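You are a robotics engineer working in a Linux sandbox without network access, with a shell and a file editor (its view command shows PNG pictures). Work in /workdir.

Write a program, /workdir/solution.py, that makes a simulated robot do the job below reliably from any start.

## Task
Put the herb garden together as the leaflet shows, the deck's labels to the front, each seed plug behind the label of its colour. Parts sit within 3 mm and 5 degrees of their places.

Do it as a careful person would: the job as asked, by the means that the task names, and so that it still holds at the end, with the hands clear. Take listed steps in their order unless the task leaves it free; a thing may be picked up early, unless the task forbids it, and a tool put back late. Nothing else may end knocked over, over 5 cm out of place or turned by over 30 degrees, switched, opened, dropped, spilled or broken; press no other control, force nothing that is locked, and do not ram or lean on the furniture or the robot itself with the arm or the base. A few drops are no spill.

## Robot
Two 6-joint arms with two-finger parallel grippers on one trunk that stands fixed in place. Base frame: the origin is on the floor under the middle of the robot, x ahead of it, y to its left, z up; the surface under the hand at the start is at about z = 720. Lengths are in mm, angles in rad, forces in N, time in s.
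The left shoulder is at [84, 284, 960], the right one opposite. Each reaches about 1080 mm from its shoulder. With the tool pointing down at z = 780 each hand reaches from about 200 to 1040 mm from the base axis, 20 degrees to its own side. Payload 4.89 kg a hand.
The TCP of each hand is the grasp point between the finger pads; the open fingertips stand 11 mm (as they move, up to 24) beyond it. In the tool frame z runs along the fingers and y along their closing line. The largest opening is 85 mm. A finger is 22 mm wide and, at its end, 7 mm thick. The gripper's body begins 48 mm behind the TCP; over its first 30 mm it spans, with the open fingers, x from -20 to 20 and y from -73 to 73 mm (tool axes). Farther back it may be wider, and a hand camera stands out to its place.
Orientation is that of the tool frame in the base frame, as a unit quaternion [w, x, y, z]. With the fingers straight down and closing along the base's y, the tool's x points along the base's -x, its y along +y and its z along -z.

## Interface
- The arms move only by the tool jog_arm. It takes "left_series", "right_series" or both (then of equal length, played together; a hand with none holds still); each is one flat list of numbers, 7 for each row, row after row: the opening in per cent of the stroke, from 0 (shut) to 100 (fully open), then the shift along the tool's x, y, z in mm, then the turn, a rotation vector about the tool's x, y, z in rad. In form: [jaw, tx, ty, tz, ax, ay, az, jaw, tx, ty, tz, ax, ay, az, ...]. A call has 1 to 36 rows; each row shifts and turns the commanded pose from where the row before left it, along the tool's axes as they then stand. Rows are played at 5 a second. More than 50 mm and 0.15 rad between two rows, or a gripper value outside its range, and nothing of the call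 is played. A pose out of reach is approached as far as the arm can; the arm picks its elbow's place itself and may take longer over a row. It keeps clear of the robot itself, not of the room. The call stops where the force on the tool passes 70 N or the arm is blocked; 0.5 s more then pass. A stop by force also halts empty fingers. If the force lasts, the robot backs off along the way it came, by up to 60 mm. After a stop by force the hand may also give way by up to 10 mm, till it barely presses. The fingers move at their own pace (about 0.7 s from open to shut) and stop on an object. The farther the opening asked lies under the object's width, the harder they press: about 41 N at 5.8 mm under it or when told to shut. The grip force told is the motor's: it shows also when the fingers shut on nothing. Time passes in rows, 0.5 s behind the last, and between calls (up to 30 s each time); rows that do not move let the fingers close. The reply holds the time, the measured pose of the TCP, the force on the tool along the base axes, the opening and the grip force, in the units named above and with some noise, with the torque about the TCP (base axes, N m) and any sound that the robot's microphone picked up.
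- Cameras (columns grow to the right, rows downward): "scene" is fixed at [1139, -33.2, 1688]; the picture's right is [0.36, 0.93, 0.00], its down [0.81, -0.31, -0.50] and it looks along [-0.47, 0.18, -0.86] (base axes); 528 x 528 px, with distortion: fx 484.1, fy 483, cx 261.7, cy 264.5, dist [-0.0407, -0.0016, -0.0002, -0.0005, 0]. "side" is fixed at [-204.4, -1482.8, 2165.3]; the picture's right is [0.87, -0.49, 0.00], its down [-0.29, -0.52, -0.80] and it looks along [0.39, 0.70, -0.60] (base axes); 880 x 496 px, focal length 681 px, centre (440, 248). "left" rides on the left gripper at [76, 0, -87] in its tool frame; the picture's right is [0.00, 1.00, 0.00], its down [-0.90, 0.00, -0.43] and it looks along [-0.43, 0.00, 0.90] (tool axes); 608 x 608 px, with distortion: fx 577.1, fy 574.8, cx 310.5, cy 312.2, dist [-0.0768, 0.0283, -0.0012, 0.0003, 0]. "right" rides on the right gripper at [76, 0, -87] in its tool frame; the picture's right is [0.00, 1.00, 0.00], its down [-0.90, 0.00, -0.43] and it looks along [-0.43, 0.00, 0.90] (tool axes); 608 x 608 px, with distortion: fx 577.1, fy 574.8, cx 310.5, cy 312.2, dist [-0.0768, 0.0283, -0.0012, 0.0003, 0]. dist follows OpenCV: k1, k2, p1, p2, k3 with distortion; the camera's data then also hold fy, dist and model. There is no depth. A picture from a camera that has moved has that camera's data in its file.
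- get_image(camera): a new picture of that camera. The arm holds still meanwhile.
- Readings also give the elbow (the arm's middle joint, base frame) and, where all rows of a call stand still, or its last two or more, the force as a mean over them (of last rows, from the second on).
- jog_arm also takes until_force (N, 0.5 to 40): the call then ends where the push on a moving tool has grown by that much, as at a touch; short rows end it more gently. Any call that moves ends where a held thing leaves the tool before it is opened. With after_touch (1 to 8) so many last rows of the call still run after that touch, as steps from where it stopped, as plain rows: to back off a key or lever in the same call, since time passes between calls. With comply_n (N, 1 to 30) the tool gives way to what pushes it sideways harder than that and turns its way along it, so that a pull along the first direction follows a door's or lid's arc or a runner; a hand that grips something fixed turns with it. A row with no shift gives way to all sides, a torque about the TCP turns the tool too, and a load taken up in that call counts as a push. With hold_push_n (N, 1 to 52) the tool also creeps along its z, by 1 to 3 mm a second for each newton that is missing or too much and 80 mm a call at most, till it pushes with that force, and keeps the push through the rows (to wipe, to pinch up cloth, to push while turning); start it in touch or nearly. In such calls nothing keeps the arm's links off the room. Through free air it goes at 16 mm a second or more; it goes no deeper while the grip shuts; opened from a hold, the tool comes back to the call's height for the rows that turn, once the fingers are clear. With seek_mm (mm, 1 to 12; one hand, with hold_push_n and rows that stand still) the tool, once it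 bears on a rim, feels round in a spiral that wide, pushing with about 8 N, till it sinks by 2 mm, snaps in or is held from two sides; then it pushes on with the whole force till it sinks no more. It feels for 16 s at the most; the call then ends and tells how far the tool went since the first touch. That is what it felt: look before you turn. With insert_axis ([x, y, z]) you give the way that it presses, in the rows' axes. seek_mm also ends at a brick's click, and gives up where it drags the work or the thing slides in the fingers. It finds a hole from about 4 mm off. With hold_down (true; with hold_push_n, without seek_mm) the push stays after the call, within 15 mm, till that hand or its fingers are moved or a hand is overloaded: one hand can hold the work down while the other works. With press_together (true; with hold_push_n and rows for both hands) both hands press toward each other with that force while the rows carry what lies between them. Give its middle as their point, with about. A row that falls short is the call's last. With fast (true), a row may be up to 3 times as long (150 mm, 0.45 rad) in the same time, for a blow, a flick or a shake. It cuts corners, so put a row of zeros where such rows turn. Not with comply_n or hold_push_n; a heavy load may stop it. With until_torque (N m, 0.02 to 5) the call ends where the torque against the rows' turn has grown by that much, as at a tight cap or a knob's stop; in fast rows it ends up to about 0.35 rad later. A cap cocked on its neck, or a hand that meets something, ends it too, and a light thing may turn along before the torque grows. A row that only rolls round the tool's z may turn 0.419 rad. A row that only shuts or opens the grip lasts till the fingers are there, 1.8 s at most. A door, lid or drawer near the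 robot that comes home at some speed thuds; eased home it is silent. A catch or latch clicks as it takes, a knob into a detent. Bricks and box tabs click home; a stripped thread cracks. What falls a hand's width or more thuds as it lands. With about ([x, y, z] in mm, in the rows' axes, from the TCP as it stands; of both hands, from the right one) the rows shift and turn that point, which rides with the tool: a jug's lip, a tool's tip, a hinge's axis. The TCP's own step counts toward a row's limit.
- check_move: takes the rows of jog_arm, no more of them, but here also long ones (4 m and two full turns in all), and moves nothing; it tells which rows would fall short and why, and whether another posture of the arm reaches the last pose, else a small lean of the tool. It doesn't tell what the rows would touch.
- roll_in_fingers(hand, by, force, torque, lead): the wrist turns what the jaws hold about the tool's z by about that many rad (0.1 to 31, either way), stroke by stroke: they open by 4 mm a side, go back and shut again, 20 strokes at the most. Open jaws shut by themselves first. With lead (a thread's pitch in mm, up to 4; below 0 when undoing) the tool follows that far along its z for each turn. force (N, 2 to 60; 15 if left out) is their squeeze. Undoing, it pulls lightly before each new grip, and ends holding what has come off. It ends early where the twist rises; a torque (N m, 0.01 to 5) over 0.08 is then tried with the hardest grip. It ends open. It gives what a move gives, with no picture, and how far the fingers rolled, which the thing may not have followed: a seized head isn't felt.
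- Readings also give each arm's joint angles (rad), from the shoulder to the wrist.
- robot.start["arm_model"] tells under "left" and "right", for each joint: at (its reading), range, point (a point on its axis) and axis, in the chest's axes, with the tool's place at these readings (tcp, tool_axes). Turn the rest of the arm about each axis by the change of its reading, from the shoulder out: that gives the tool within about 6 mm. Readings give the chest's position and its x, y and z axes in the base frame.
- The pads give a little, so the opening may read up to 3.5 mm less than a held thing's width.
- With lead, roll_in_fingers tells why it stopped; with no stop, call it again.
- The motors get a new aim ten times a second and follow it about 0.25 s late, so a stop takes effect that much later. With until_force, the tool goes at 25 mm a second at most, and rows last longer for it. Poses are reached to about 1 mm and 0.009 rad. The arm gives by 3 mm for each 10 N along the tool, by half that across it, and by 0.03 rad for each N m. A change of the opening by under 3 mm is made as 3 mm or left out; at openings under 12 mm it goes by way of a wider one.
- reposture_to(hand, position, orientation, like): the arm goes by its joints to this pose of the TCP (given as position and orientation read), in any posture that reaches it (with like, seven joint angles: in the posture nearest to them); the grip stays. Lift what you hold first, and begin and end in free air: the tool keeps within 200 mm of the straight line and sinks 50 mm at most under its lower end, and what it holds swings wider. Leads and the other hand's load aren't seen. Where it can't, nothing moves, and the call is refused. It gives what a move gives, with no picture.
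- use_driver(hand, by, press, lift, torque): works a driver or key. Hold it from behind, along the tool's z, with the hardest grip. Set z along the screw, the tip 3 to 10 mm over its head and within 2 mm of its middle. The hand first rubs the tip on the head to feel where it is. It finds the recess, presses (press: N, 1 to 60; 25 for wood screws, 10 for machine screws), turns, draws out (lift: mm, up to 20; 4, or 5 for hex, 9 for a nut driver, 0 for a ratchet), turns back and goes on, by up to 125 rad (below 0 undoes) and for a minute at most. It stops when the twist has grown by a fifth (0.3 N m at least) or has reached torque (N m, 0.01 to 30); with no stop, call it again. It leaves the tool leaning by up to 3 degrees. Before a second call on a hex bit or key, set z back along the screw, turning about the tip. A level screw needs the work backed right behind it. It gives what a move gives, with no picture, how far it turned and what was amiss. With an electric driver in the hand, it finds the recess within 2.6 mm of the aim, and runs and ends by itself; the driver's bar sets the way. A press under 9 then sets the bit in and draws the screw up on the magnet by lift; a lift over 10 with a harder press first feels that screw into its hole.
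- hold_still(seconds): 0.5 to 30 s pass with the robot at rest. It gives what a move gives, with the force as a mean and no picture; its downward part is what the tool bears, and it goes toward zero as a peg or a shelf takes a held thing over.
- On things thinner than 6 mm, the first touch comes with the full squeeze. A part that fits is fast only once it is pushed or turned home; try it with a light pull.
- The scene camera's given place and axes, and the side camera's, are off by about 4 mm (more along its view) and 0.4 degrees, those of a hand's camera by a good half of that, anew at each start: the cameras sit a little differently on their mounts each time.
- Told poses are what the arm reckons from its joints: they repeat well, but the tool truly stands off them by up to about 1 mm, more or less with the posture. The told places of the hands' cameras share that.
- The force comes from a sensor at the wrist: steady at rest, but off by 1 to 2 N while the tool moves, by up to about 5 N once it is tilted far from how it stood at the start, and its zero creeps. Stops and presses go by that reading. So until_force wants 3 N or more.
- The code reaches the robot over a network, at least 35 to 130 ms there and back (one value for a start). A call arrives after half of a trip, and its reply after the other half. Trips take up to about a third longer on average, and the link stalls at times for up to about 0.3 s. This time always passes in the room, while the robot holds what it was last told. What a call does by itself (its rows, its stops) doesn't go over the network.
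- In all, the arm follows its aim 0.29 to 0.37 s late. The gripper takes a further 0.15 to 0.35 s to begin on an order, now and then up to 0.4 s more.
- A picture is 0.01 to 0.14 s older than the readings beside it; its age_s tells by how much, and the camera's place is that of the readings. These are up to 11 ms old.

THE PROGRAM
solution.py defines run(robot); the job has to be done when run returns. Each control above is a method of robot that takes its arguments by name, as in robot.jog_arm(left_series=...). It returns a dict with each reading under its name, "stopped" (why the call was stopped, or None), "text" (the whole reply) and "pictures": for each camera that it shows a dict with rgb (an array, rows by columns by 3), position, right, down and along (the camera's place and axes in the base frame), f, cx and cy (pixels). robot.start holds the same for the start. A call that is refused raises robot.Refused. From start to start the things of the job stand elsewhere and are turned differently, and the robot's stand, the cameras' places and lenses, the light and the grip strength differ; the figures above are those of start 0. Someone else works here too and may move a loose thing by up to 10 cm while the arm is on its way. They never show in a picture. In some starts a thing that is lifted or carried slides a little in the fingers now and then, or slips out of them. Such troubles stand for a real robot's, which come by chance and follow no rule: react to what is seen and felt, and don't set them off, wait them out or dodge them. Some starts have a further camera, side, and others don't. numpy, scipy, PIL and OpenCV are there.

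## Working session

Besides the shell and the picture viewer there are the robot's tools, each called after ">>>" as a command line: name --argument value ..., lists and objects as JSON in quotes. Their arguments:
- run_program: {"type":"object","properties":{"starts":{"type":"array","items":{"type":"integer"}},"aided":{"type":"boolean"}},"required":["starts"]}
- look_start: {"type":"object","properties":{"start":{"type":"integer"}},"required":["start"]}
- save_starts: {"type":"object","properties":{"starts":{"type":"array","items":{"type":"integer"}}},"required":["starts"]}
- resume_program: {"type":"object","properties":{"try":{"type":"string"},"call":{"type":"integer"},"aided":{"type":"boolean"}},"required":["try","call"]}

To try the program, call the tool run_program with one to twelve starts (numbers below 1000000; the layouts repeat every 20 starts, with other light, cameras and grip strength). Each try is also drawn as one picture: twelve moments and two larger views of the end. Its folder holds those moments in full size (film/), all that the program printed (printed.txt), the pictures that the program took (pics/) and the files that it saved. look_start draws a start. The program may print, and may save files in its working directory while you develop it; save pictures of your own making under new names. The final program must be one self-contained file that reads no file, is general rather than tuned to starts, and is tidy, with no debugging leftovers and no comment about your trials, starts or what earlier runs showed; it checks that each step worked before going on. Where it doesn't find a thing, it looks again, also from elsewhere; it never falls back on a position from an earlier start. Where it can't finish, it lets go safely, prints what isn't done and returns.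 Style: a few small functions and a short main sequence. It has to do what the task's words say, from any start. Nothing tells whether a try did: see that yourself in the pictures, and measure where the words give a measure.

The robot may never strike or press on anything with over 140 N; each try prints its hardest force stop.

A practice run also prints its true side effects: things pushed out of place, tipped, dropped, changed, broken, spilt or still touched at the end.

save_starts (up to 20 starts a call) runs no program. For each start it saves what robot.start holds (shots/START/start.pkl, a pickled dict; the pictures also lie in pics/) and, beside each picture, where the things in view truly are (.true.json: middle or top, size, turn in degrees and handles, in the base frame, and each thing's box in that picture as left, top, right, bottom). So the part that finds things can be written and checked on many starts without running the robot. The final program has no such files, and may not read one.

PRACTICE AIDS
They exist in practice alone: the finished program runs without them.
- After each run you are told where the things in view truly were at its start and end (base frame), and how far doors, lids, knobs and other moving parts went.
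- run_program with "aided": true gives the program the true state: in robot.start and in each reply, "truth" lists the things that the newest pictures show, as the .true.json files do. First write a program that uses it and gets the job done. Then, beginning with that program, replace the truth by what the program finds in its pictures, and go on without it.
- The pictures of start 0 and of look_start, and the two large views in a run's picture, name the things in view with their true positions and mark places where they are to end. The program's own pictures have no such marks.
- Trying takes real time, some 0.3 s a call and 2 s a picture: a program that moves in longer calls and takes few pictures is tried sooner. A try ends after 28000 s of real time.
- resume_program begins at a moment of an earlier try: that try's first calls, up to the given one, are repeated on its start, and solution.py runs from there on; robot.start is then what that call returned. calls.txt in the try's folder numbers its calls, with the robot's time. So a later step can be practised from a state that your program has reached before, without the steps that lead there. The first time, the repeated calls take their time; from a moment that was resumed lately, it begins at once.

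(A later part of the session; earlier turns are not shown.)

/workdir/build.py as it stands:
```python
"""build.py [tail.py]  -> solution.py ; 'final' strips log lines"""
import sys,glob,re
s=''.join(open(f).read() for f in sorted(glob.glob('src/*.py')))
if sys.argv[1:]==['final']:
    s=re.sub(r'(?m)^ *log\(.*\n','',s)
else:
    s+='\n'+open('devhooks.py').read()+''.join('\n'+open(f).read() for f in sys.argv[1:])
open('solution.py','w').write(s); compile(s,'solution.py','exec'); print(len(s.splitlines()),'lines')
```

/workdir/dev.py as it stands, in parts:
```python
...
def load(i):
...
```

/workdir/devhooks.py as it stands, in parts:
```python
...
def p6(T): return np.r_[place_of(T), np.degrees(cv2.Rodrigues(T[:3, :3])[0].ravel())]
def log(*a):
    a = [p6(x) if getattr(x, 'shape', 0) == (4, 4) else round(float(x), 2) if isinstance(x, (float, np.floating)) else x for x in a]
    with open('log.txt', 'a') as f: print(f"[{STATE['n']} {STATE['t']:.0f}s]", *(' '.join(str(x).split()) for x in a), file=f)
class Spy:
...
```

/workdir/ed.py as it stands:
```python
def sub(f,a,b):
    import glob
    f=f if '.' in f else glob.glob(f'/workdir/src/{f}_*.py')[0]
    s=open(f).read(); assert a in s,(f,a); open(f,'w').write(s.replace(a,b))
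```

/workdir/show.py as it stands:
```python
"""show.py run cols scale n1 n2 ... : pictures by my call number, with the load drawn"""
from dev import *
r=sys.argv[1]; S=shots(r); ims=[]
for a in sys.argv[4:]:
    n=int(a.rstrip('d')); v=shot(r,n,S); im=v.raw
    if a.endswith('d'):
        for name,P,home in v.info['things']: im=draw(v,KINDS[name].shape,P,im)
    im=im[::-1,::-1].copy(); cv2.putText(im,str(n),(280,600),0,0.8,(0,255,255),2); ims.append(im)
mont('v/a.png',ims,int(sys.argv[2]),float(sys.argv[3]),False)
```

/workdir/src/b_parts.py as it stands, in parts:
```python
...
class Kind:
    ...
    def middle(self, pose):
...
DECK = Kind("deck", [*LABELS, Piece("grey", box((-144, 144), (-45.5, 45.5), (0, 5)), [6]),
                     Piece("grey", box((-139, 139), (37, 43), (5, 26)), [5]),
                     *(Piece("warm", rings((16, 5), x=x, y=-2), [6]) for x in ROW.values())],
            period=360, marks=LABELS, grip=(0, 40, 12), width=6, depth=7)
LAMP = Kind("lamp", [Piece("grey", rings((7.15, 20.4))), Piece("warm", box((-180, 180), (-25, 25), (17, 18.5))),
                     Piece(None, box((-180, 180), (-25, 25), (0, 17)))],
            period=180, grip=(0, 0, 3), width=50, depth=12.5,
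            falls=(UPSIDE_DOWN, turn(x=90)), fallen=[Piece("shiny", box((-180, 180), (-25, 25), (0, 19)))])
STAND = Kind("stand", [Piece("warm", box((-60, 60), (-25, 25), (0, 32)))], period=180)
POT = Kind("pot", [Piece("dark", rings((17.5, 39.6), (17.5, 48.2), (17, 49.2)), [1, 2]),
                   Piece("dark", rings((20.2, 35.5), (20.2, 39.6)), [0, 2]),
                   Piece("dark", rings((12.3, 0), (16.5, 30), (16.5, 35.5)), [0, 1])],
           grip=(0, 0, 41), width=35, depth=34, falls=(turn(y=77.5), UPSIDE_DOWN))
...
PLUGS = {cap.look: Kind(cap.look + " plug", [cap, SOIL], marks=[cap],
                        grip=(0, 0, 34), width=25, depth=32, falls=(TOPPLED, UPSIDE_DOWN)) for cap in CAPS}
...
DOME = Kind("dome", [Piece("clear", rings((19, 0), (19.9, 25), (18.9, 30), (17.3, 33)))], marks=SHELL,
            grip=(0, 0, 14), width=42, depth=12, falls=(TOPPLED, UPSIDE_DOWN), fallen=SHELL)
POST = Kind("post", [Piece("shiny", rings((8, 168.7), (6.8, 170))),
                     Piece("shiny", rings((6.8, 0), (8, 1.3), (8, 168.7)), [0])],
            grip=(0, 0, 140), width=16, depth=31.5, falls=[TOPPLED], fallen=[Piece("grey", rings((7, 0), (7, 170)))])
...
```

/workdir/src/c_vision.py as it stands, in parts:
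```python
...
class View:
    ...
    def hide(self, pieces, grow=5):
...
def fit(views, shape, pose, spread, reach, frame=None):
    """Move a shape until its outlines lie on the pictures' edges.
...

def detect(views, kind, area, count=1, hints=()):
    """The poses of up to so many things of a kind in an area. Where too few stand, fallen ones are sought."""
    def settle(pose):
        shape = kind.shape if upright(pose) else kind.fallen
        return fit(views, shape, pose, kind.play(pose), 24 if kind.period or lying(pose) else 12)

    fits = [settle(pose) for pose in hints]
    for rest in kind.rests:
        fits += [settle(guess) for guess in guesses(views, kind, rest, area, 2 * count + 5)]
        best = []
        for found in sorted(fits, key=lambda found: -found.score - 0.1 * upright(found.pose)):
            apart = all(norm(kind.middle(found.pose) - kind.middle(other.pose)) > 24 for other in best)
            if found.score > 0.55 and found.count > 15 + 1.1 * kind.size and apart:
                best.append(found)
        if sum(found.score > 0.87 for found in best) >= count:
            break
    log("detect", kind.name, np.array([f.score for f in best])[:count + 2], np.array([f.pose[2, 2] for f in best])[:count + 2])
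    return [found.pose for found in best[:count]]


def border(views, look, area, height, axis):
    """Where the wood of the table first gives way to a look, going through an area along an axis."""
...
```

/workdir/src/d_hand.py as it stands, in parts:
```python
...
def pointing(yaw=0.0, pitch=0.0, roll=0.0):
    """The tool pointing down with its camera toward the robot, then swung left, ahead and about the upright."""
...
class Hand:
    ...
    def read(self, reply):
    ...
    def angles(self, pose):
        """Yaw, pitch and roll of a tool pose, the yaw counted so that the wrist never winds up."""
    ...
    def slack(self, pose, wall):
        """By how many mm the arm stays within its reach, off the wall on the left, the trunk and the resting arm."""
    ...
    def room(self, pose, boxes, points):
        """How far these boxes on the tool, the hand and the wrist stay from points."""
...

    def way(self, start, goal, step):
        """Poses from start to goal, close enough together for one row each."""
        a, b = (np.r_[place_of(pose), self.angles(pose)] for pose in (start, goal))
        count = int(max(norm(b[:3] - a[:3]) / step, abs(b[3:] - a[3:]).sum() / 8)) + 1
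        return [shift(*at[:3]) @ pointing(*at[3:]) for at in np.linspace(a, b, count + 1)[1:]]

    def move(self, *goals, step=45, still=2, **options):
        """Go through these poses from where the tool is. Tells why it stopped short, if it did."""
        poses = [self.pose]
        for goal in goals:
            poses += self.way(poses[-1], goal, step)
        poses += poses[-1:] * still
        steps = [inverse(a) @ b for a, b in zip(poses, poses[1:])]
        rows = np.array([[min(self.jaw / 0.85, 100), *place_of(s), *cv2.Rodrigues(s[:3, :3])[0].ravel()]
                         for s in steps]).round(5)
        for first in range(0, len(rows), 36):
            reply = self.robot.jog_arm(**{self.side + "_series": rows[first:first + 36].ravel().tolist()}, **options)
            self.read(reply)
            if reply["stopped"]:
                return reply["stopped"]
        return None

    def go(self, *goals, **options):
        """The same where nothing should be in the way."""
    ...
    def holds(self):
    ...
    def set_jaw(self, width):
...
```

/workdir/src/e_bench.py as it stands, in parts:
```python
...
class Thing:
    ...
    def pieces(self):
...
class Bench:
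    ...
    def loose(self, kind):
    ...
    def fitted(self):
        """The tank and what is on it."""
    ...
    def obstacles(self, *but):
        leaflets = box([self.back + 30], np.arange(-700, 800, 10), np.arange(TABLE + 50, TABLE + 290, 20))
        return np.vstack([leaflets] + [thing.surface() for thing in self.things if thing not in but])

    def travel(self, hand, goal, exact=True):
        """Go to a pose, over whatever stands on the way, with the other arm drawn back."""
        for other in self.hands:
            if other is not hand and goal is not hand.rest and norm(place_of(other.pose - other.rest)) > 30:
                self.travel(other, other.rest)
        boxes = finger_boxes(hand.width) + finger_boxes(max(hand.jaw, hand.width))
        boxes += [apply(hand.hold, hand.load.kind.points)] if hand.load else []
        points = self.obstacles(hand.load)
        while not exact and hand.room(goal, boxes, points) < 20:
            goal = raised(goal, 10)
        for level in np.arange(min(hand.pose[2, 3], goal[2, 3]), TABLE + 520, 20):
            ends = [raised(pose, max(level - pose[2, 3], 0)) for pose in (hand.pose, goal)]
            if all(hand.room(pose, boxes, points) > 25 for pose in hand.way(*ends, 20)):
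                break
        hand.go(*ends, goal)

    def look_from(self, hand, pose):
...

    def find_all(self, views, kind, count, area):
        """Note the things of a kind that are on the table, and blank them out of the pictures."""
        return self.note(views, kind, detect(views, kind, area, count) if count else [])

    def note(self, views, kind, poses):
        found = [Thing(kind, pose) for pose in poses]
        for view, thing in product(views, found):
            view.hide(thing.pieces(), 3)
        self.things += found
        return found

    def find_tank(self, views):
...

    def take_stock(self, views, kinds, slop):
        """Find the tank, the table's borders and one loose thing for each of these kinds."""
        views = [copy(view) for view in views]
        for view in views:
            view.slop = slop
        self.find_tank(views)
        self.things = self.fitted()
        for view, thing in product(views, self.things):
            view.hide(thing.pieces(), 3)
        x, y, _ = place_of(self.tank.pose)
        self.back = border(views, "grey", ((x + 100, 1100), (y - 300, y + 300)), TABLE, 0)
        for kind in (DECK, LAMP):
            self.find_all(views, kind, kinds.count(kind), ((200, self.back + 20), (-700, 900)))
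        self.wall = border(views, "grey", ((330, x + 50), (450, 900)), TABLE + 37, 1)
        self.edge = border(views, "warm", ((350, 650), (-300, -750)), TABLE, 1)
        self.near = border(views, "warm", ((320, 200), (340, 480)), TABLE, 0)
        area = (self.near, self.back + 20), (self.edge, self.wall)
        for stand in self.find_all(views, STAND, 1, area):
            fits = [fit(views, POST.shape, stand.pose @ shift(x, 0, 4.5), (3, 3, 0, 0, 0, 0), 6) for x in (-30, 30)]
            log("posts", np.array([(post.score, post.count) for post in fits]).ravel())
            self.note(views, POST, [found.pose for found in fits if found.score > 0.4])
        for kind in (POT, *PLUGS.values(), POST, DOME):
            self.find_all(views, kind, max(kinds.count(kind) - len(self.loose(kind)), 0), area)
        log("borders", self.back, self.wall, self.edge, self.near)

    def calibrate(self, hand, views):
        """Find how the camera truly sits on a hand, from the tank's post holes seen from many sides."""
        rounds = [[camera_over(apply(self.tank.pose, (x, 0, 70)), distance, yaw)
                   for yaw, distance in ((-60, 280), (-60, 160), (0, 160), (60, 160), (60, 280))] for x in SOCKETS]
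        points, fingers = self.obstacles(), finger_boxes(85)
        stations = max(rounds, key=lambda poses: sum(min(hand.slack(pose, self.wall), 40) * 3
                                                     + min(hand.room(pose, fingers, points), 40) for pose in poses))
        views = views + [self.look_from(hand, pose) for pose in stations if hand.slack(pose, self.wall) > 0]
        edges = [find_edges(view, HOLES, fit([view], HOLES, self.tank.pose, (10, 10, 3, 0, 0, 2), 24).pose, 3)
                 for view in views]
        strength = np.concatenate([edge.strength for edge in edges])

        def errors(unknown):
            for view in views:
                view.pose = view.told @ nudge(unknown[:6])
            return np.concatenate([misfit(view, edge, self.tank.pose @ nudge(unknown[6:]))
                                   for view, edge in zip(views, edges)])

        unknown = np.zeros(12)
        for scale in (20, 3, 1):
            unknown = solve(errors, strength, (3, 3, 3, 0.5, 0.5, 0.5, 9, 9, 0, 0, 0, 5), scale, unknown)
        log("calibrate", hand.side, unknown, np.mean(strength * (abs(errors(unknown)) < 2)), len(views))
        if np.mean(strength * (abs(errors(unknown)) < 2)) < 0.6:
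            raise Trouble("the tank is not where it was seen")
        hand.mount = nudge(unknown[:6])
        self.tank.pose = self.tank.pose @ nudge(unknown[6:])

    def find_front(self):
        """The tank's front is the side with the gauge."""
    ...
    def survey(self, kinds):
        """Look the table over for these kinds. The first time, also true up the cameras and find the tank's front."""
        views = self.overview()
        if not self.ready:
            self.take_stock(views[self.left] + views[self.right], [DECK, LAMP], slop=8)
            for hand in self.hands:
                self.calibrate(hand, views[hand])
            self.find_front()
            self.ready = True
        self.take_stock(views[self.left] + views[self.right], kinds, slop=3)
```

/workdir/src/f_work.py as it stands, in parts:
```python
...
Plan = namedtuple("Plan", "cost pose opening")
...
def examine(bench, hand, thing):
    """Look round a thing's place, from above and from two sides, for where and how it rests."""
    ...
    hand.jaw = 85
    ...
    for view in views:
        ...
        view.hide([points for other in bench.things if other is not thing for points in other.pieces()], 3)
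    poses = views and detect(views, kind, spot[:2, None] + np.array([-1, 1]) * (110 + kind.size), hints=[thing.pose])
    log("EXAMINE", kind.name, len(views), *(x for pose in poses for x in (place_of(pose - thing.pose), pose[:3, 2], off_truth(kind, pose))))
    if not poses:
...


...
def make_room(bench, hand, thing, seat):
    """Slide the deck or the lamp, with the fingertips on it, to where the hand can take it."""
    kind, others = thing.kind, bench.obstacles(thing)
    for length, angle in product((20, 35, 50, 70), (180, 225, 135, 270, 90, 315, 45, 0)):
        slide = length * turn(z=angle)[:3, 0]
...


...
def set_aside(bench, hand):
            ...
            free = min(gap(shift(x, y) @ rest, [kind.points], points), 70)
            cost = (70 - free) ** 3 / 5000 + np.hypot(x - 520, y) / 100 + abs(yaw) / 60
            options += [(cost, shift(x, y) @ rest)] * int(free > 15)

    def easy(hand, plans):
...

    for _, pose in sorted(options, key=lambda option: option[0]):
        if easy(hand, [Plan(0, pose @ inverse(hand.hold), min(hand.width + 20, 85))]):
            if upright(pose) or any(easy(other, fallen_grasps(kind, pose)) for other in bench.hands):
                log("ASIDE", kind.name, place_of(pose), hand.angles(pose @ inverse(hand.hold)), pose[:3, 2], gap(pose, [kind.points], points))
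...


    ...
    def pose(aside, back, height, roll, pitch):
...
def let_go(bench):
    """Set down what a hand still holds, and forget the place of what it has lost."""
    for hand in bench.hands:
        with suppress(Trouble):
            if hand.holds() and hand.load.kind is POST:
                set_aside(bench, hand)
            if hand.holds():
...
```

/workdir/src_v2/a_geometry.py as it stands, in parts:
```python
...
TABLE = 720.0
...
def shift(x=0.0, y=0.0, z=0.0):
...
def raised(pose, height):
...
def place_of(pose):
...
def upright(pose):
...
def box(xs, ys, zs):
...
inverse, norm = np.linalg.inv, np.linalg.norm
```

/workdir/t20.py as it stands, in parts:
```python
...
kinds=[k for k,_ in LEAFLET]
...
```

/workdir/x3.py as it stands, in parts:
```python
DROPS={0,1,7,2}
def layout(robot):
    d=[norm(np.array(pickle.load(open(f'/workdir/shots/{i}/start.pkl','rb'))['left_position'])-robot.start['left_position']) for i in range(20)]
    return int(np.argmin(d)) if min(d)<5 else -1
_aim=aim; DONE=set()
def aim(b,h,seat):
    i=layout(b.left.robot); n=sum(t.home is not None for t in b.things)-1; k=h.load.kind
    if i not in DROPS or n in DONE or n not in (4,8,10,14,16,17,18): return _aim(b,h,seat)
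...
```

View /workdir/runs/024_start133/film.png

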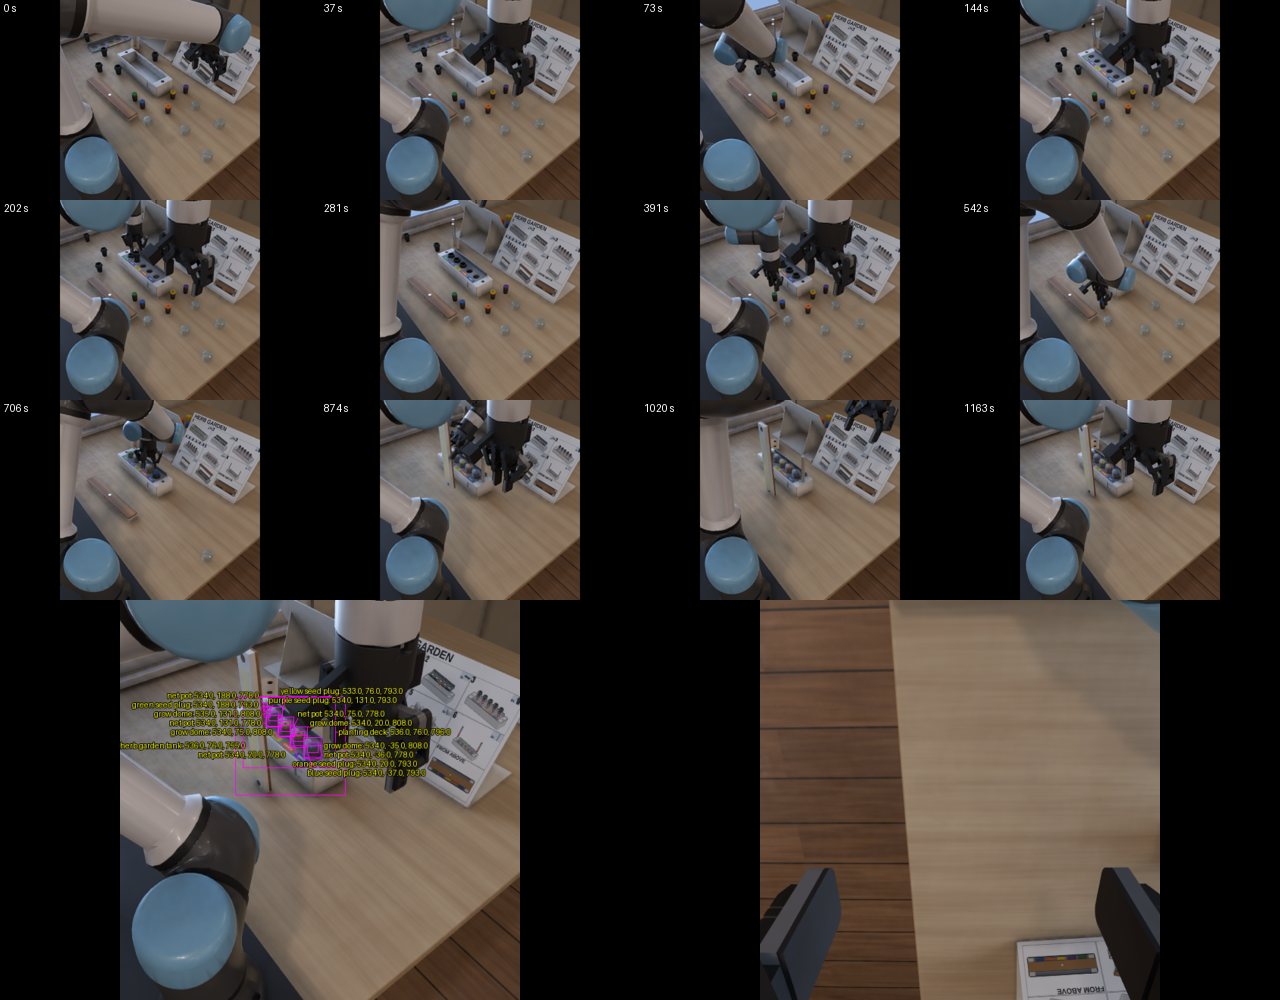

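```bash
cd /workdir && grep -E '^(553|604) ' runs/024_start133/calls_full.txt | cut -c1-400; python3 show.py 024_start133 2 0.8 552 579; cat t10.py; grep -h -B1 EXAMINE runs/0*/log.txt | grep detect | cut -c1-80
```

```text
553 jog_arm {'left_series': 15} stopped in row 13 (left hand): the force on the tool passed its limit at 70 N (the readings are from after the stop); the commanded pose is now the measured one | clock: 1010.1 ; position: [463.3, 683.7, 812.4] ; wrist_force: [0.3, 0.5, 1.7] ; torque: [-0.09, 0.21, -0.06] ; width: 65.3 ; grasp_force: 0.1 ; stopped in row 13 (left hand): the force on the tool passed 
604 jog_arm {'left_series': 28} stopped in row 9 (left hand): the arm was blocked (forearm on something outside); the commanded pose is now the measured one | clock: 1108.1 ; position: [502.7, 597.3, 979.2] ; wrist_force: [0.3, 0.4, 0.0] ; torque: [-0.03, 0.06, -0.01] ; width: 64.0 ; grasp_force: 0.1 ; the left forearm leant on something, up to 24 N ; stopped in row 9 (left hand): the arm was bloc
# offline planner check on the true layouts
from dev import *
class R: pass
W=dict(enumerate([(884,750),(835,711),(706,567),(891,570),(883,615),(781,669),(815,615),(785,666),(832,567),(931,567)]))
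for i in range(10):
    r=R(); r.start=pickle.load(open(f'shots/{i}/start.pkl','rb')); b=Bench(r); b.back,b.wall=W[i]
    d=loadcal(i); views=[l['view'] for l in d['log'] if l['tag']=='survey']
    log=lambda *a:None
    import dev; dev.log=log
    t=[x for x in d['truth'] if 'tank' in x['name']][0]; b.set_tank(shift(*t['centre'][:2],720)@turn(z=t['yaw']))
    for v in views: v.hide(b.tank.pieces(),3)
    for k,c in ((DECK,1),(LAMP,1),(STAND,1),(POT,5),*((p,1) for p in PLUGS.values()),(DOME,5)): b.find_all(views,k,c)
    b.things+=[Thing(POST,b.loose(STAND)[0].pose@shift(x,0,4.5)) for x in (-30,30)]
    out=[]; t0=time.time()
    for k,seat in LEAFLET:
        h,t=choose(b,k,seat); m,g=plan_grasp(b,h,t,seat)
        if g is None: out.append(f'{k.name} NONE'); t.home=seat; b.set_tank(b.tank.pose); continue
        h.load,h.hold=t,inverse(g)@t.pose
        try: t.home=plan_seat(b,h,seat)
        except Trouble: t.home=seat; out.append('RELAY')
        b.set_tank(b.tank.pose); h.load=None; h.pose=t.pose@inverse(h.hold)
        for o in b.hands:
            if o is not h: o.pose=o.rest
        a=h.angles(g); out.append(f'{k.name[:4]}{h.side[0].upper()}{m:.0f}/{a[0]:.0f},{a[1]:.0f}>{h.angles(h.pose)[0]:.0f}')
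    print(i,*out,'%.0fs'%(time.time()-t0))
[230 518s] detect pot [0.69] [1.]
[265 590s] detect pot [0.69] [1.]
[300 662s] detect pot [0.69] [1.]
[335 734s] detect pot [0.69] [1.]
[509 925s] detect dome [0.92] [0.]
[527 966s] detect dome [0.87] [0.]
[426 782s] detect post [0.79] [1.]
[198 348s] detect pot [0.95] [0.22]
[215 385s] detect pot [1.] [0.22]
[389 683s] detect dome [0.85] [1.]
[514 927s] detect lamp [0.95] [0.]
[552 1006s] detect lamp [0.64 0.61] [-1. 0.]
[579 1057s] detect lamp [0.63 0.63] [0. 0.]
[603 1105s] detect lamp [0.68 0.6 0.57] [-1. 0. -1.]
[630 1156s] detect lamp [0.63 0.63 0.61] [0. 0. 0.]
```

View /workdir/v/a.png

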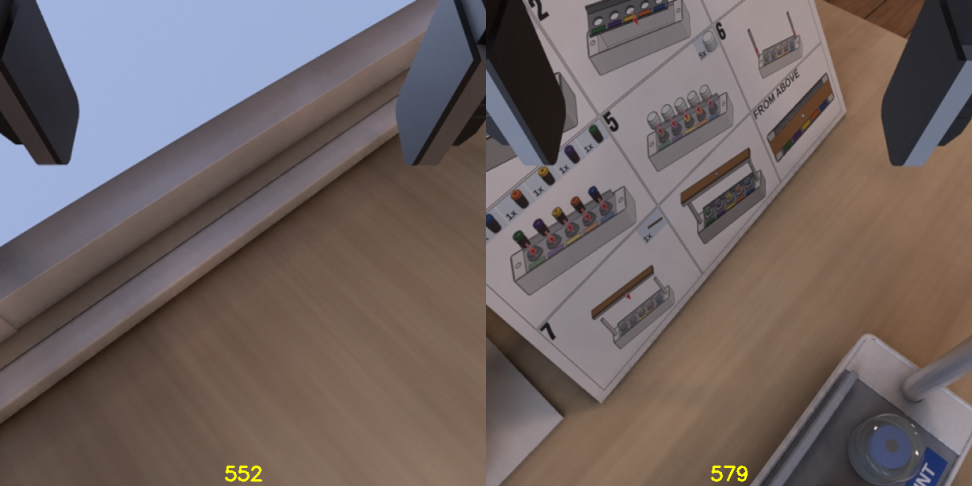

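```bash
cd /workdir && python3 - <<'E'
from ed import sub
sub('c','''def detect(views, kind, area, count=1, hints=()):''','''def detect(views, kind, area, count=1, hints=(), least=0.55):''')
sub('c','if found.score > 0.55 and','if found.score > least and')
sub('f','''    poses = views and detect(views, kind, spot[:2, None] + np.array([-1, 1]) * (110 + kind.size), hints=[thing.pose])
''','''    area = spot[:2, None] + np.array([-1, 1]) * (110 + kind.size)
    poses = views and detect(views, kind, area, hints=[thing.pose], least=0.73)
''')
sub('f','''np.hypot(x - 520, y) / 100''','''np.hypot(x - 520, y - 100 * hand.sign) / 100''')
sub('f','''        if easy(hand, [Plan(0, pose @ inverse(hand.hold), min(hand.width + 20, 85))]):
''','''        tool = pose @ inverse(hand.hold)
        in_reach = hand.slack(raised(tool, 400 if kind.long else 200), bench.wall) > 0
        if in_reach and easy(hand, [Plan(0, tool, min(hand.width + 20, 85))]):
''')
sub('e','''        return np.vstack([leaflets] + [thing''','''        sill = box(np.arange(200, 1100, 10), (self.wall + 5, self.wall + 30), [TABLE + 35])
        return np.vstack([leaflets, sill] + [thing''')
sub('e','''            ends = [raised(pose, max(level - pose[2, 3], 0)) for pose in (hand.pose, goal)]
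            if all(hand.room(pose, boxes, points) > 25 for pose in hand.way(*ends, 20)):
                break
        hand.go(*ends, goal)
''','''            route = hand.route(*(raised(pose, max(level - pose[2, 3], 0)) for pose in (hand.pose, goal)), self.wall)
            if all(hand.room(pose, boxes, points) > 25 for pose in hand.way(route, 20)):
                break
        log(*["DETOUR"] * (len(route) > 2))
        hand.go(*route, goal)
''')
sub('d','''    def way(self, start, goal, step):
        """Poses from start to goal, close enough together for one row each."""
        a, b = (np.r_[place_of(pose), self.angles(pose)] for pose in (start, goal))
        count = int(max(norm(b[:3] - a[:3]) / step, abs(b[3:] - a[3:]).sum() / 8)) + 1
        return [shift(*at[:3]) @ pointing(*at[3:]) for at in np.linspace(a, b, count + 1)[1:]]
''','''    def way(self, route, step):
        """The poses that lead on from the first of a route, close enough together for one row each."""
        stops = [np.r_[place_of(pose), self.angles(pose)] for pose in route]
        for a, b in zip(stops, stops[1:]):
            count = int(max(norm(b[:3] - a[:3]) / step, abs(b[3:] - a[3:]).sum() / 8)) + 1
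            yield from (shift(*at[:3]) @ pointing(*at[3:]) for at in np.linspace(a, b, count + 1)[1:])

    def route(self, start, goal, wall):
        """The straight way or, if the arm has no room to turn the hand on it, one that turns it over the middle."""
        least = min(0, self.slack(start, wall), self.slack(goal, wall)) - 10
        if all(self.slack(pose, wall) > least for pose in self.way([start, goal], 40)):
            return [start, goal]
        return [start, *(shift(*(480, 150 * self.sign) - pose[:2, 3]) @ pose for pose in (start, goal)), goal]
''')
sub('d','''        poses = [self.pose]
        for goal in goals:
            poses += self.way(poses[-1], goal, step)
''','''        poses = [self.pose, *self.way([self.pose, *goals], step)]
''')
s=open('src/e_bench.py').read()
a=s.index('    def find_all('); b=s.index('    def note(')
s=s[:a]+s[b:]
s=s.replace('''    def note(self, views, kind, poses):
''','''    def note(self, views, kind, poses):
        """Note things of a kind at these poses, and blank them out of the pictures."""
''')
a=s.index('    def take_stock('); b=s.index('    def calibrate(')
s=s[:a]+'''    def find_borders(self, views):
        """Find where the table is bounded by the window sill and by its edges."""
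        self.wall = border(views, "grey", ((330, self.tank.pose[0, 3] + 50), (450, 900)), TABLE + 37, 1)
        self.edge = border(views, "warm", ((350, 650), (-300, -750)), TABLE, 1)
        self.near = border(views, "warm", ((320, 200), (340, 480)), TABLE, 0)
        log("borders", self.back, self.wall, self.edge, self.near)

    def take_stock(self, views, kinds, slop):
        """Find the tank and one loose thing for each of these kinds and, the first time, the table's borders."""
        def find(kind, count):
            area = (self.near, self.back + 20), (self.edge, self.wall)
            hints = [thing.pose for thing in known if thing.kind is kind and thing.home is None]
            return self.note(views, kind, detect(views, kind, area, count, hints) if count > 0 else [])

        views, known = [copy(view) for view in views], self.things
        for view in views:
            view.slop = slop
        self.find_tank(views)
        self.things = self.fitted()
        for view, thing in product(views, self.things):
            view.hide(thing.pieces(), 3)
        if not self.ready:
            x, y, _ = place_of(self.tank.pose)
            self.back = border(views, "grey", ((x + 100, 1100), (y - 300, y + 300)), TABLE, 0)
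        for kind in (DECK, LAMP):
            find(kind, kinds.count(kind))
        if not self.ready:
            self.find_borders(views)
        for stand in find(STAND, 1):
            fits = [fit(views, POST.shape, stand.pose @ shift(x, 0, 4.5), (3, 3, 0, 0, 0, 0), 6) for x in (-30, 30)]
            log("posts", np.array([(post.score, post.count) for post in fits]).ravel())
            self.note(views, POST, [found.pose for found in fits if found.score > 0.4])
        for kind in (POT, *PLUGS.values(), POST, DOME):
            find(kind, kinds.count(kind) - len(self.loose(kind)))

'''+s[b:]
s=s.replace('''            self.find_front()
            self.ready = True
        self.take_stock(views[self.left] + views[self.right], kinds, slop=3)
''','''            self.find_front()
        self.take_stock(views[self.left] + views[self.right], kinds, slop=3)
        self.ready = True
''')
open('src/e_bench.py','w').write(s)
sub('devhooks.py','def log(*a):\n','def log(*a):\n    if not a: return\n')
E
grep -n 'way(' src/*.py; python3 build.py x8.py; cat t20.py; cat dev.py | head -40
```

```text
src/d_hand.py:78:    def way(self, route, step):
src/d_hand.py:88:        if all(self.slack(pose, wall) > least for pose in self.way([start, goal], 40)):
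src/d_hand.py:94:        poses = [self.pose, *self.way([self.pose, *goals], step)]
src/e_bench.py:64:            if all(hand.room(pose, boxes, points) > 25 for pose in hand.way(route, 20)):
1269 lines
# offline take_stock on recorded surveys
from dev import *
import dev
class R: pass
def lg(tag,*a):
    if tag=='detect': print(a[0][:3],','.join('%d%s'%(100*x,'' if u>.9 else 'L' if u>-.5 else 'I') for x,u in list(zip(a[1],a[2]))[4 if len(a[1])>4 else 0:][:2]),end=' ')
    elif tag=='posts': print('posts',a[0][::2],end=' ')
    else: print(np.int32(a),end=' ')
dev.log=lg
kinds=[k for k,_ in LEAFLET]
for r in sorted(sum((glob.glob('runs/'+p+'*') for p in sys.argv[2:]),[])):
    r=r[5:]; S=shots(r); ro=R(); ro.start=pickle.load(open('shots/0/start.pkl','rb')); b=Bench(ro)
    vs=[shot(r,n,S,final=sys.argv[1]!='8') for n in list(S)[:8]]; t=time.time(); print(r[9:],end=' ')
    try: b.take_stock(vs,kinds if sys.argv[1]!='8' else [DECK,LAMP],int(sys.argv[1]))
    except Trouble as e: print(e)
    print('%.0fs'%(time.time()-t))
import pickle,glob,sys,time
for f in sorted(glob.glob('src/*.py')): exec(compile(open(f).read(),f,'exec'))
from mont import mont
np.set_printoptions(precision=2,suppress=True,linewidth=200)
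def load(i):
    d=pickle.load(open(f'runs/005_start{i}/log.pkl','rb'))
    for l in d['log']:
        v=l['view']=View(l['pic']); T=shift(*l['pos']); T[:3,:3]=l['rot']; l['tool']=T; v.tool=T
        v.hide([apply(T,p) for p in finger_boxes(l['width'],3)])
    return d
def draw(view,shape,pose,im=None,reach=4):
    im=np.uint8(view.rgb[...,::-1]*(0.6+0.4*view.clear[...,None])).copy() if im is None else im
    e=find_edges(view,shape,pose,reach)
    if len(e.points):
      for p,s,m in zip(view.project(apply(pose,e.points)),e.strength,misfit(view,e,pose)):
        cv2.circle(im,tuple(int(round(c)) for c in p),0,(0,255,0) if s>.5 and abs(m)<2 else (0,0,255),1)
    return im
def dimfit(make,p0,cases,spread,prior=None,reach=4,it=4):
    """cases: list of (views,pose,extra). global dims fit w/ per-case pose marginalised"""
    p=np.array(p0,float); poses=[c[1] for c in cases]; spread=np.array(spread,float); fr=np.flatnonzero(spread)
    for k in range(it):
        H=np.eye(len(p))*0.1; g=np.zeros(len(p)); sc=[]
        for j,(vs,P0,ex) in enumerate(cases):
            sh=make(p,ex); f=fit(vs,sh,P0,spread,10); P=poses[j]=f.pose; sc.append(f.score); Js=[];rs=[];ws=[]
            for v in vs:
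                e=find_edges(v,sh,P,reach)
                if not len(e.points): continue
                r=misfit(v,e,P); J=[]
                base=v.project(apply(P,e.points))
                def dist(s2):
                    o=np.zeros(len(r))
                    for ix in set(e.piece):
                        W=apply(P,s2[ix].points); c=W[hull_of(v.flat(W)*1000)]; c=np.vstack([c,c[:1]]); c=np.vstack([np.linspace(a,b,max(1,int(norm(a-b)/4)),endpoint=False) for a,b in zip(c,c[1:])])
                        poly=np.float32(v.project(c))
                        for n in np.flatnonzero(e.piece==ix): o[n]=cv2.pointPolygonTest(poly,tuple(map(float,base[n])),True)
                    return o
                d0=dist(sh)
                for u in np.eye(len(p)): J.append((dist(make(p+0.3*u,ex))-d0)/0.3)
                F=shift(*place_of(P))
                for u in np.eye(6)[fr]: J.append((misfit(v,e,F@nudge(0.01*u)@inverse(F)@P)-r)/0.01)
```

>>> resume_program --try "023_start133" --call 469 --aided true

```text
start 133: the program ran to its end; ended at 1237 s after 197 calls; force stops 0; side effects: hg lamp is still touched; picture: runs/025_start133/film.png
truly, at the start (base frame, mm): herb garden tank middle [535.0, 77.0, 755.0], turned -90.0 degrees; planting deck middle [566.0, 496.0, 733.0], turned -2.0 degrees; net pot middle [673.0, 158.0, 745.0], turned -32.0 degrees; green seed plug middle [397.0, -49.0, 742.0], turned 87.0 degrees; grow dome middle [454.0, -338.0, 736.0], turned 140.0 degrees; net pot middle [466.0, 385.0, 745.0], turned -154.0 degrees; purple seed plug middle [622.0, -156.0, 742.0], turned 33.0 degrees; grow dome middle [594.0, -403.0, 736.0], turned -120.0 degrees; net pot middle [371.0, 262.0, 745.0], turned 150.0 degrees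; yellow seed plug middle [547.0, -148.0, 742.0], turned -61.0 degrees; grow dome middle [362.0, -205.0, 736.0], turned -123.0 degrees; net pot middle [442.0, 179.0, 745.0], turned -38.0 degrees; orange seed plug middle [470.0, -206.0, 742.0], turned -86.0 degrees; grow dome middle [436.0, -480.0, 736.0], turned -53.0 degrees; net pot middle [459.0, 611.0, 745.0], turned 57.0 degrees; blue seed plug middle [397.0, -113.0, 742.0], turned -66.0 degrees
truly, at the end (base frame, mm): herb garden tank middle [536.0, 76.0, 755.0], turned -90.0 degrees; planting deck middle [536.0, 76.0, 796.0], turned -90.0 degrees; net pot middle [534.0, 131.0, 778.0], turned 8.0 degrees; green seed plug middle [534.0, 188.0, 793.0], turned 87.0 degrees; grow dome middle [534.0, 75.0, 808.0], turned 99.0 degrees; net pot middle [534.0, 20.0, 778.0], turned -113.0 degrees; purple seed plug middle [534.0, 131.0, 793.0], turned 33.0 degrees; grow dome middle [534.0, 20.0, 808.0], turned -80.0 degrees; net pot middle [534.0, 75.0, 778.0], turned 110.0 degrees; yellow seed plug middle [533.0, 76.0, 793.0], turned 7.0 degrees; grow dome middle [535.0, 131.0, 808.0], turned -163.0 degrees; net pot middle [534.0, 188.0, 778.0], turned -39.0 degrees; orange seed plug middle [534.0, 20.0, 793.0], turned -86.0 degrees; grow dome middle [534.0, -35.0, 808.0], turned -12.0 degrees; net pot middle [534.0, -36.0, 778.0], turned 17.0 degrees; blue seed plug middle [534.0, -37.0, 793.0], turned -65.0 degrees
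Trouble: the lamp is no longer where it was
Trouble: the left hand did not get to its goal (stopped in row 10 (left hand): the held thing left the tool; the commanded pose is now the measured one)
Trouble: the lamp is no longer where it was
Trouble: the lamp is no longer where it was
Trouble: the lamp is no longer where it was
Trouble: the lamp is no longer where it was
Not fitted: lamp
```

```bash
cd /workdir; python3 lg.py 025_start133 469 700 'TROUBLE|PICK|EXAM|insert|SEEK|after|ASIDE|hold|CAUGHT|room|detect (lamp)|DETOUR' | cut -c1-170 | head -50; grep -v get_image runs/025_start133/calls_full.txt | grep -B7 -A4 'left the tool' | cut -c1-300
```

```text
471 PICK lamp left [313.1 35.8 720] [0 0 1] 1.34 [-85.5 0 0]
478 hold [0.1 -0.6 -0.4 -0.1 -0.6 0] 1.0 49.9 
483 PICK lamp left [313.1 35.8 740.4] [0 0 -1] 1.42 [-85.5 -50 0]
489 ASIDE lamp [399.8 108.4 900.1] [0 39.5 0] [1 0 0] 66.94
494 PICK lamp left [399.8 108.4 900.1] [1 0 0] 0.0 [0 -50 0]
500 ASIDE lamp [375 108.4 720.9] [-90 40.2 0] [0 0 1] 85.93
505 TROUBLE the lamp is no longer where it was
529 detect lamp [1] [-1]
535 detect lamp [1] [-1]
535 EXAMINE lamp 3 [2.1 -0.3 0] [0 0 -1] 
535 PICK lamp left [375.4 107.1 740.4] [0 0 -1] 1.49 [-89.1 -50 0]
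541 hold [-10.9 -4.4 19.2 0 2.2 0.2] 0.31 49.9 
541 ASIDE lamp [399.8 108.4 900] [0 40.2 0] [1 0 0] 65.3
552 detect lamp [0.9] [0]
552 EXAMINE lamp 3 [-1 1 0] [1 0 0] 
552 PICK lamp left [398.8 109.4 900] [1 0 0] 0.0 [-0.1 -50 0]
558 hold [0.2 -1 0.6 0.1 -0.3 -0.1] 0.8 49.9 
558 ASIDE lamp [375 108.4 720] [-90 39.4 0] [0 0 1] 85.93
559 TROUBLE the left hand did not get to its goal (stopped in row 10 (left hand): the held thing left the tool)
588 detect lamp [0.7 0.7] [0 0]
590 detect lamp [] []
590 EXAMINE lamp 1
590 TROUBLE the lamp is no longer where it was
612 detect lamp [0.6 0.6 0.6] [0 0 0]
612 make room lamp [-70 0 0] None
617 detect lamp [] []
617 EXAMINE lamp 2
617 TROUBLE the lamp is no longer where it was
638 detect lamp [0.7 0.6] [0 -1]
640 detect lamp [] []
640 EXAMINE lamp 1
640 TROUBLE the lamp is no longer where it was
662 detect lamp [0.7 0.7 0.6] [0 0 -1]
664 detect lamp [] []
664 EXAMINE lamp 1
664 TROUBLE the lamp is no longer where it was
549 jog_arm {'left_series': 14} None | clock: 1008.0 ; position: [437.6, 107.7, 1230.2] ; wrist_force: [1.0, 0.8, -0.1] ; mean force: [0.62, 0.51, 0.1] ; torque: [-0.14, 0.11, 0.09] ; width: 85.1 ; grasp_force: 0.0
551 jog_arm {'left_series': 15} None | clock: 1011.9 ; position: [318.9, 1.6, 1200.2] ; wrist_force: [0.5, 1.0, 0.4] ; mean force: [0.13, 1.05, 0.42] ; torque: [-0.13, 0.08, -0.01] ; width: 85.1 ; grasp_force: 0.1
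553 jog_arm {'left_series': 22} None | clock: 1018.1 ; position: [408.2, 109.5, 949.4] ; wrist_force: [1.3, 1.7, 0.7] ; mean force: [1.93, 1.23, 0.19] ; torque: [-0.16, 0.01, 0.27] ; width: 64.3 ; grasp_force: 0.0
554 jog_arm {'left_series': 3, 'until_force': 8} None | clock: 1020.3 ; position: [409.2, 108.9, 924.5] ; wrist_force: [2.0, 1.5, -0.1] ; mean force: [1.81, 1.2, 0.26] ; torque: [-0.19, 0.13, 0.25] ; width: 64.3 ; grasp_force: 0.0
555 jog_arm {'left_series': 3, 'until_force': 8} None | clock: 1022.0 ; position: [409.8, 109.9, 910.0] ; wrist_force: [1.6, 0.9, 0.4] ; mean force: [1.33, 0.91, 0.52] ; torque: [-0.1, 0.05, 0.18] ; width: 64.3 ; grasp_force: 0.1
556 jog_arm {'left_series': 3} None | clock: 1024.0 ; position: [409.5, 109.4, 909.6] ; wrist_force: [1.3, 0.6, 0.8] ; mean force: [1.37, 0.65, 0.62] ; torque: [-0.1, -0.01, 0.15] ; width: 49.9 ; grasp_force: 27.5
557 jog_arm {'left_series': 6} None | clock: 1025.9 ; position: [409.1, 109.7, 970.0] ; wrist_force: [1.1, 0.9, -1.9] ; mean force: [1.15, 1.0, -1.59] ; torque: [-0.11, 0.05, 0.16] ; width: 49.9 ; grasp_force: 27.7
559 jog_arm {'left_series': 33} stopped in row 10 (left hand): the held thing left the tool; the commanded pose is now the measured one | clock: 1029.2 ; position: [399.4, 113.0, 1016.0] ; wrist_force: [0.8, 0.4, -0.7] ; torque: [-0.06, 0.11, 0.08] ; width: 23.7 ; grasp_force: 2.2 ; stopped in row 1
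560 jog_arm {'left_series': 11} None | clock: 1032.2 ; position: [410.4, 110.6, 954.9] ; wrist_force: [1.5, 0.3, 0.8] ; mean force: [1.87, 0.54, 0.24] ; torque: [-0.07, 0.02, 0.13] ; width: 0.0 ; grasp_force: 22.9
561 jog_arm {'left_series': 3, 'until_force': 8} None | clock: 1033.7 ; position: [409.7, 109.8, 945.1] ; wrist_force: [0.8, 1.3, 0.4] ; mean force: [1.3, 1.37, 0.36] ; torque: [-0.14, -0.02, 0.22] ; width: 0.0 ; grasp_force: 22.6
562 jog_arm {'left_series': 16, 'until_force': 5} None | clock: 1037.6 ; position: [410.3, 110.0, 905.4] ; wrist_force: [1.9, 1.2, 0.9] ; mean force: [1.67, 1.25, 0.75] ; torque: [-0.15, 0.02, 0.23] ; width: 0.0 ; grasp_force: 23.2
563 jog_arm {'left_series': 3} None | clock: 1039.3 ; position: [410.3, 110.0, 905.4] ; wrist_force: [1.8, 1.2, 1.2] ; mean force: [1.66, 1.26, 0.85] ; torque: [-0.16, -0.01, 0.21] ; width: 9.9 ; grasp_force: 0.0
```

View /workdir/runs/025_start133/film.png

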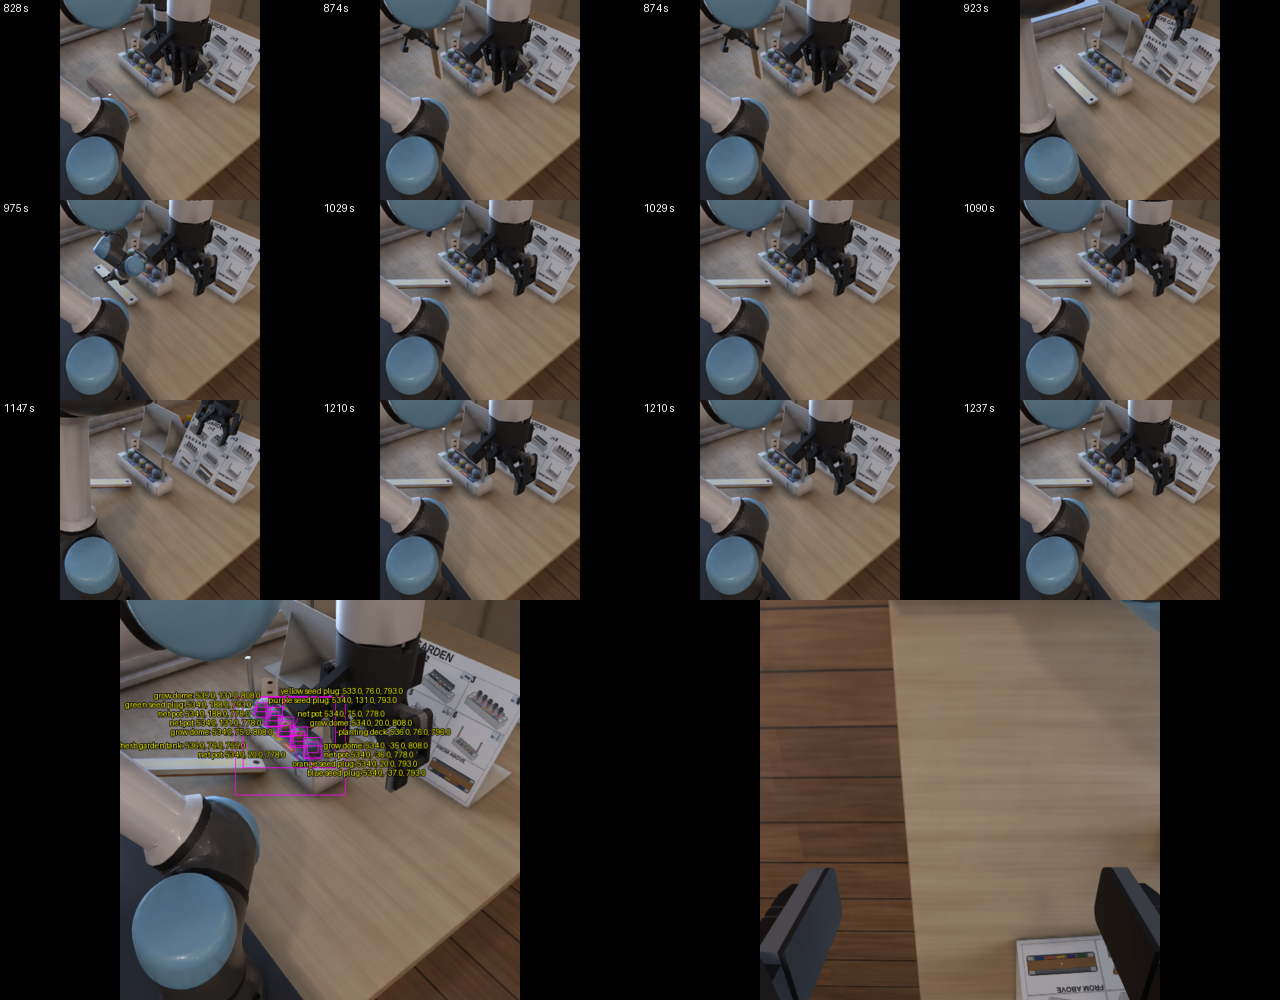

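```bash
cd /workdir && python3 - <<'E'
from ed import sub
sub('f','''    kind, others = thing.kind, bench.obstacles(thing)
    for length''','''    if not upright(thing.pose):
        examine(bench, hand, thing)
    kind, others = thing.kind, bench.obstacles(thing)
    for length''')
sub('f','''    for hand in bench.hands:
        with suppress(Trouble):
            if hand.holds() and hand.load.kind is POST:''','''    for hand in bench.hands:
        hand.set_jaw(hand.jaw)
        with suppress(Trouble):
            if hand.holds() and hand.load.kind is POST:''')
s=open('x3.py').read()
a=s.index('def layout'); b=s.index('_aim=aim')
s=s[:a]+'''def layout(b):
    return next((i for i,p in {0:(677,182),1:(648,156),7:(544,64),2:(491,-29)}.items() if norm(b.tank.pose[:2,3]-p)<7),-1)
'''+s[b:].replace('layout(b.left.robot)','layout(b)')
open('x3.py','w').write(s)
E
python3 build.py x3.py
```

```text
1272 lines
```

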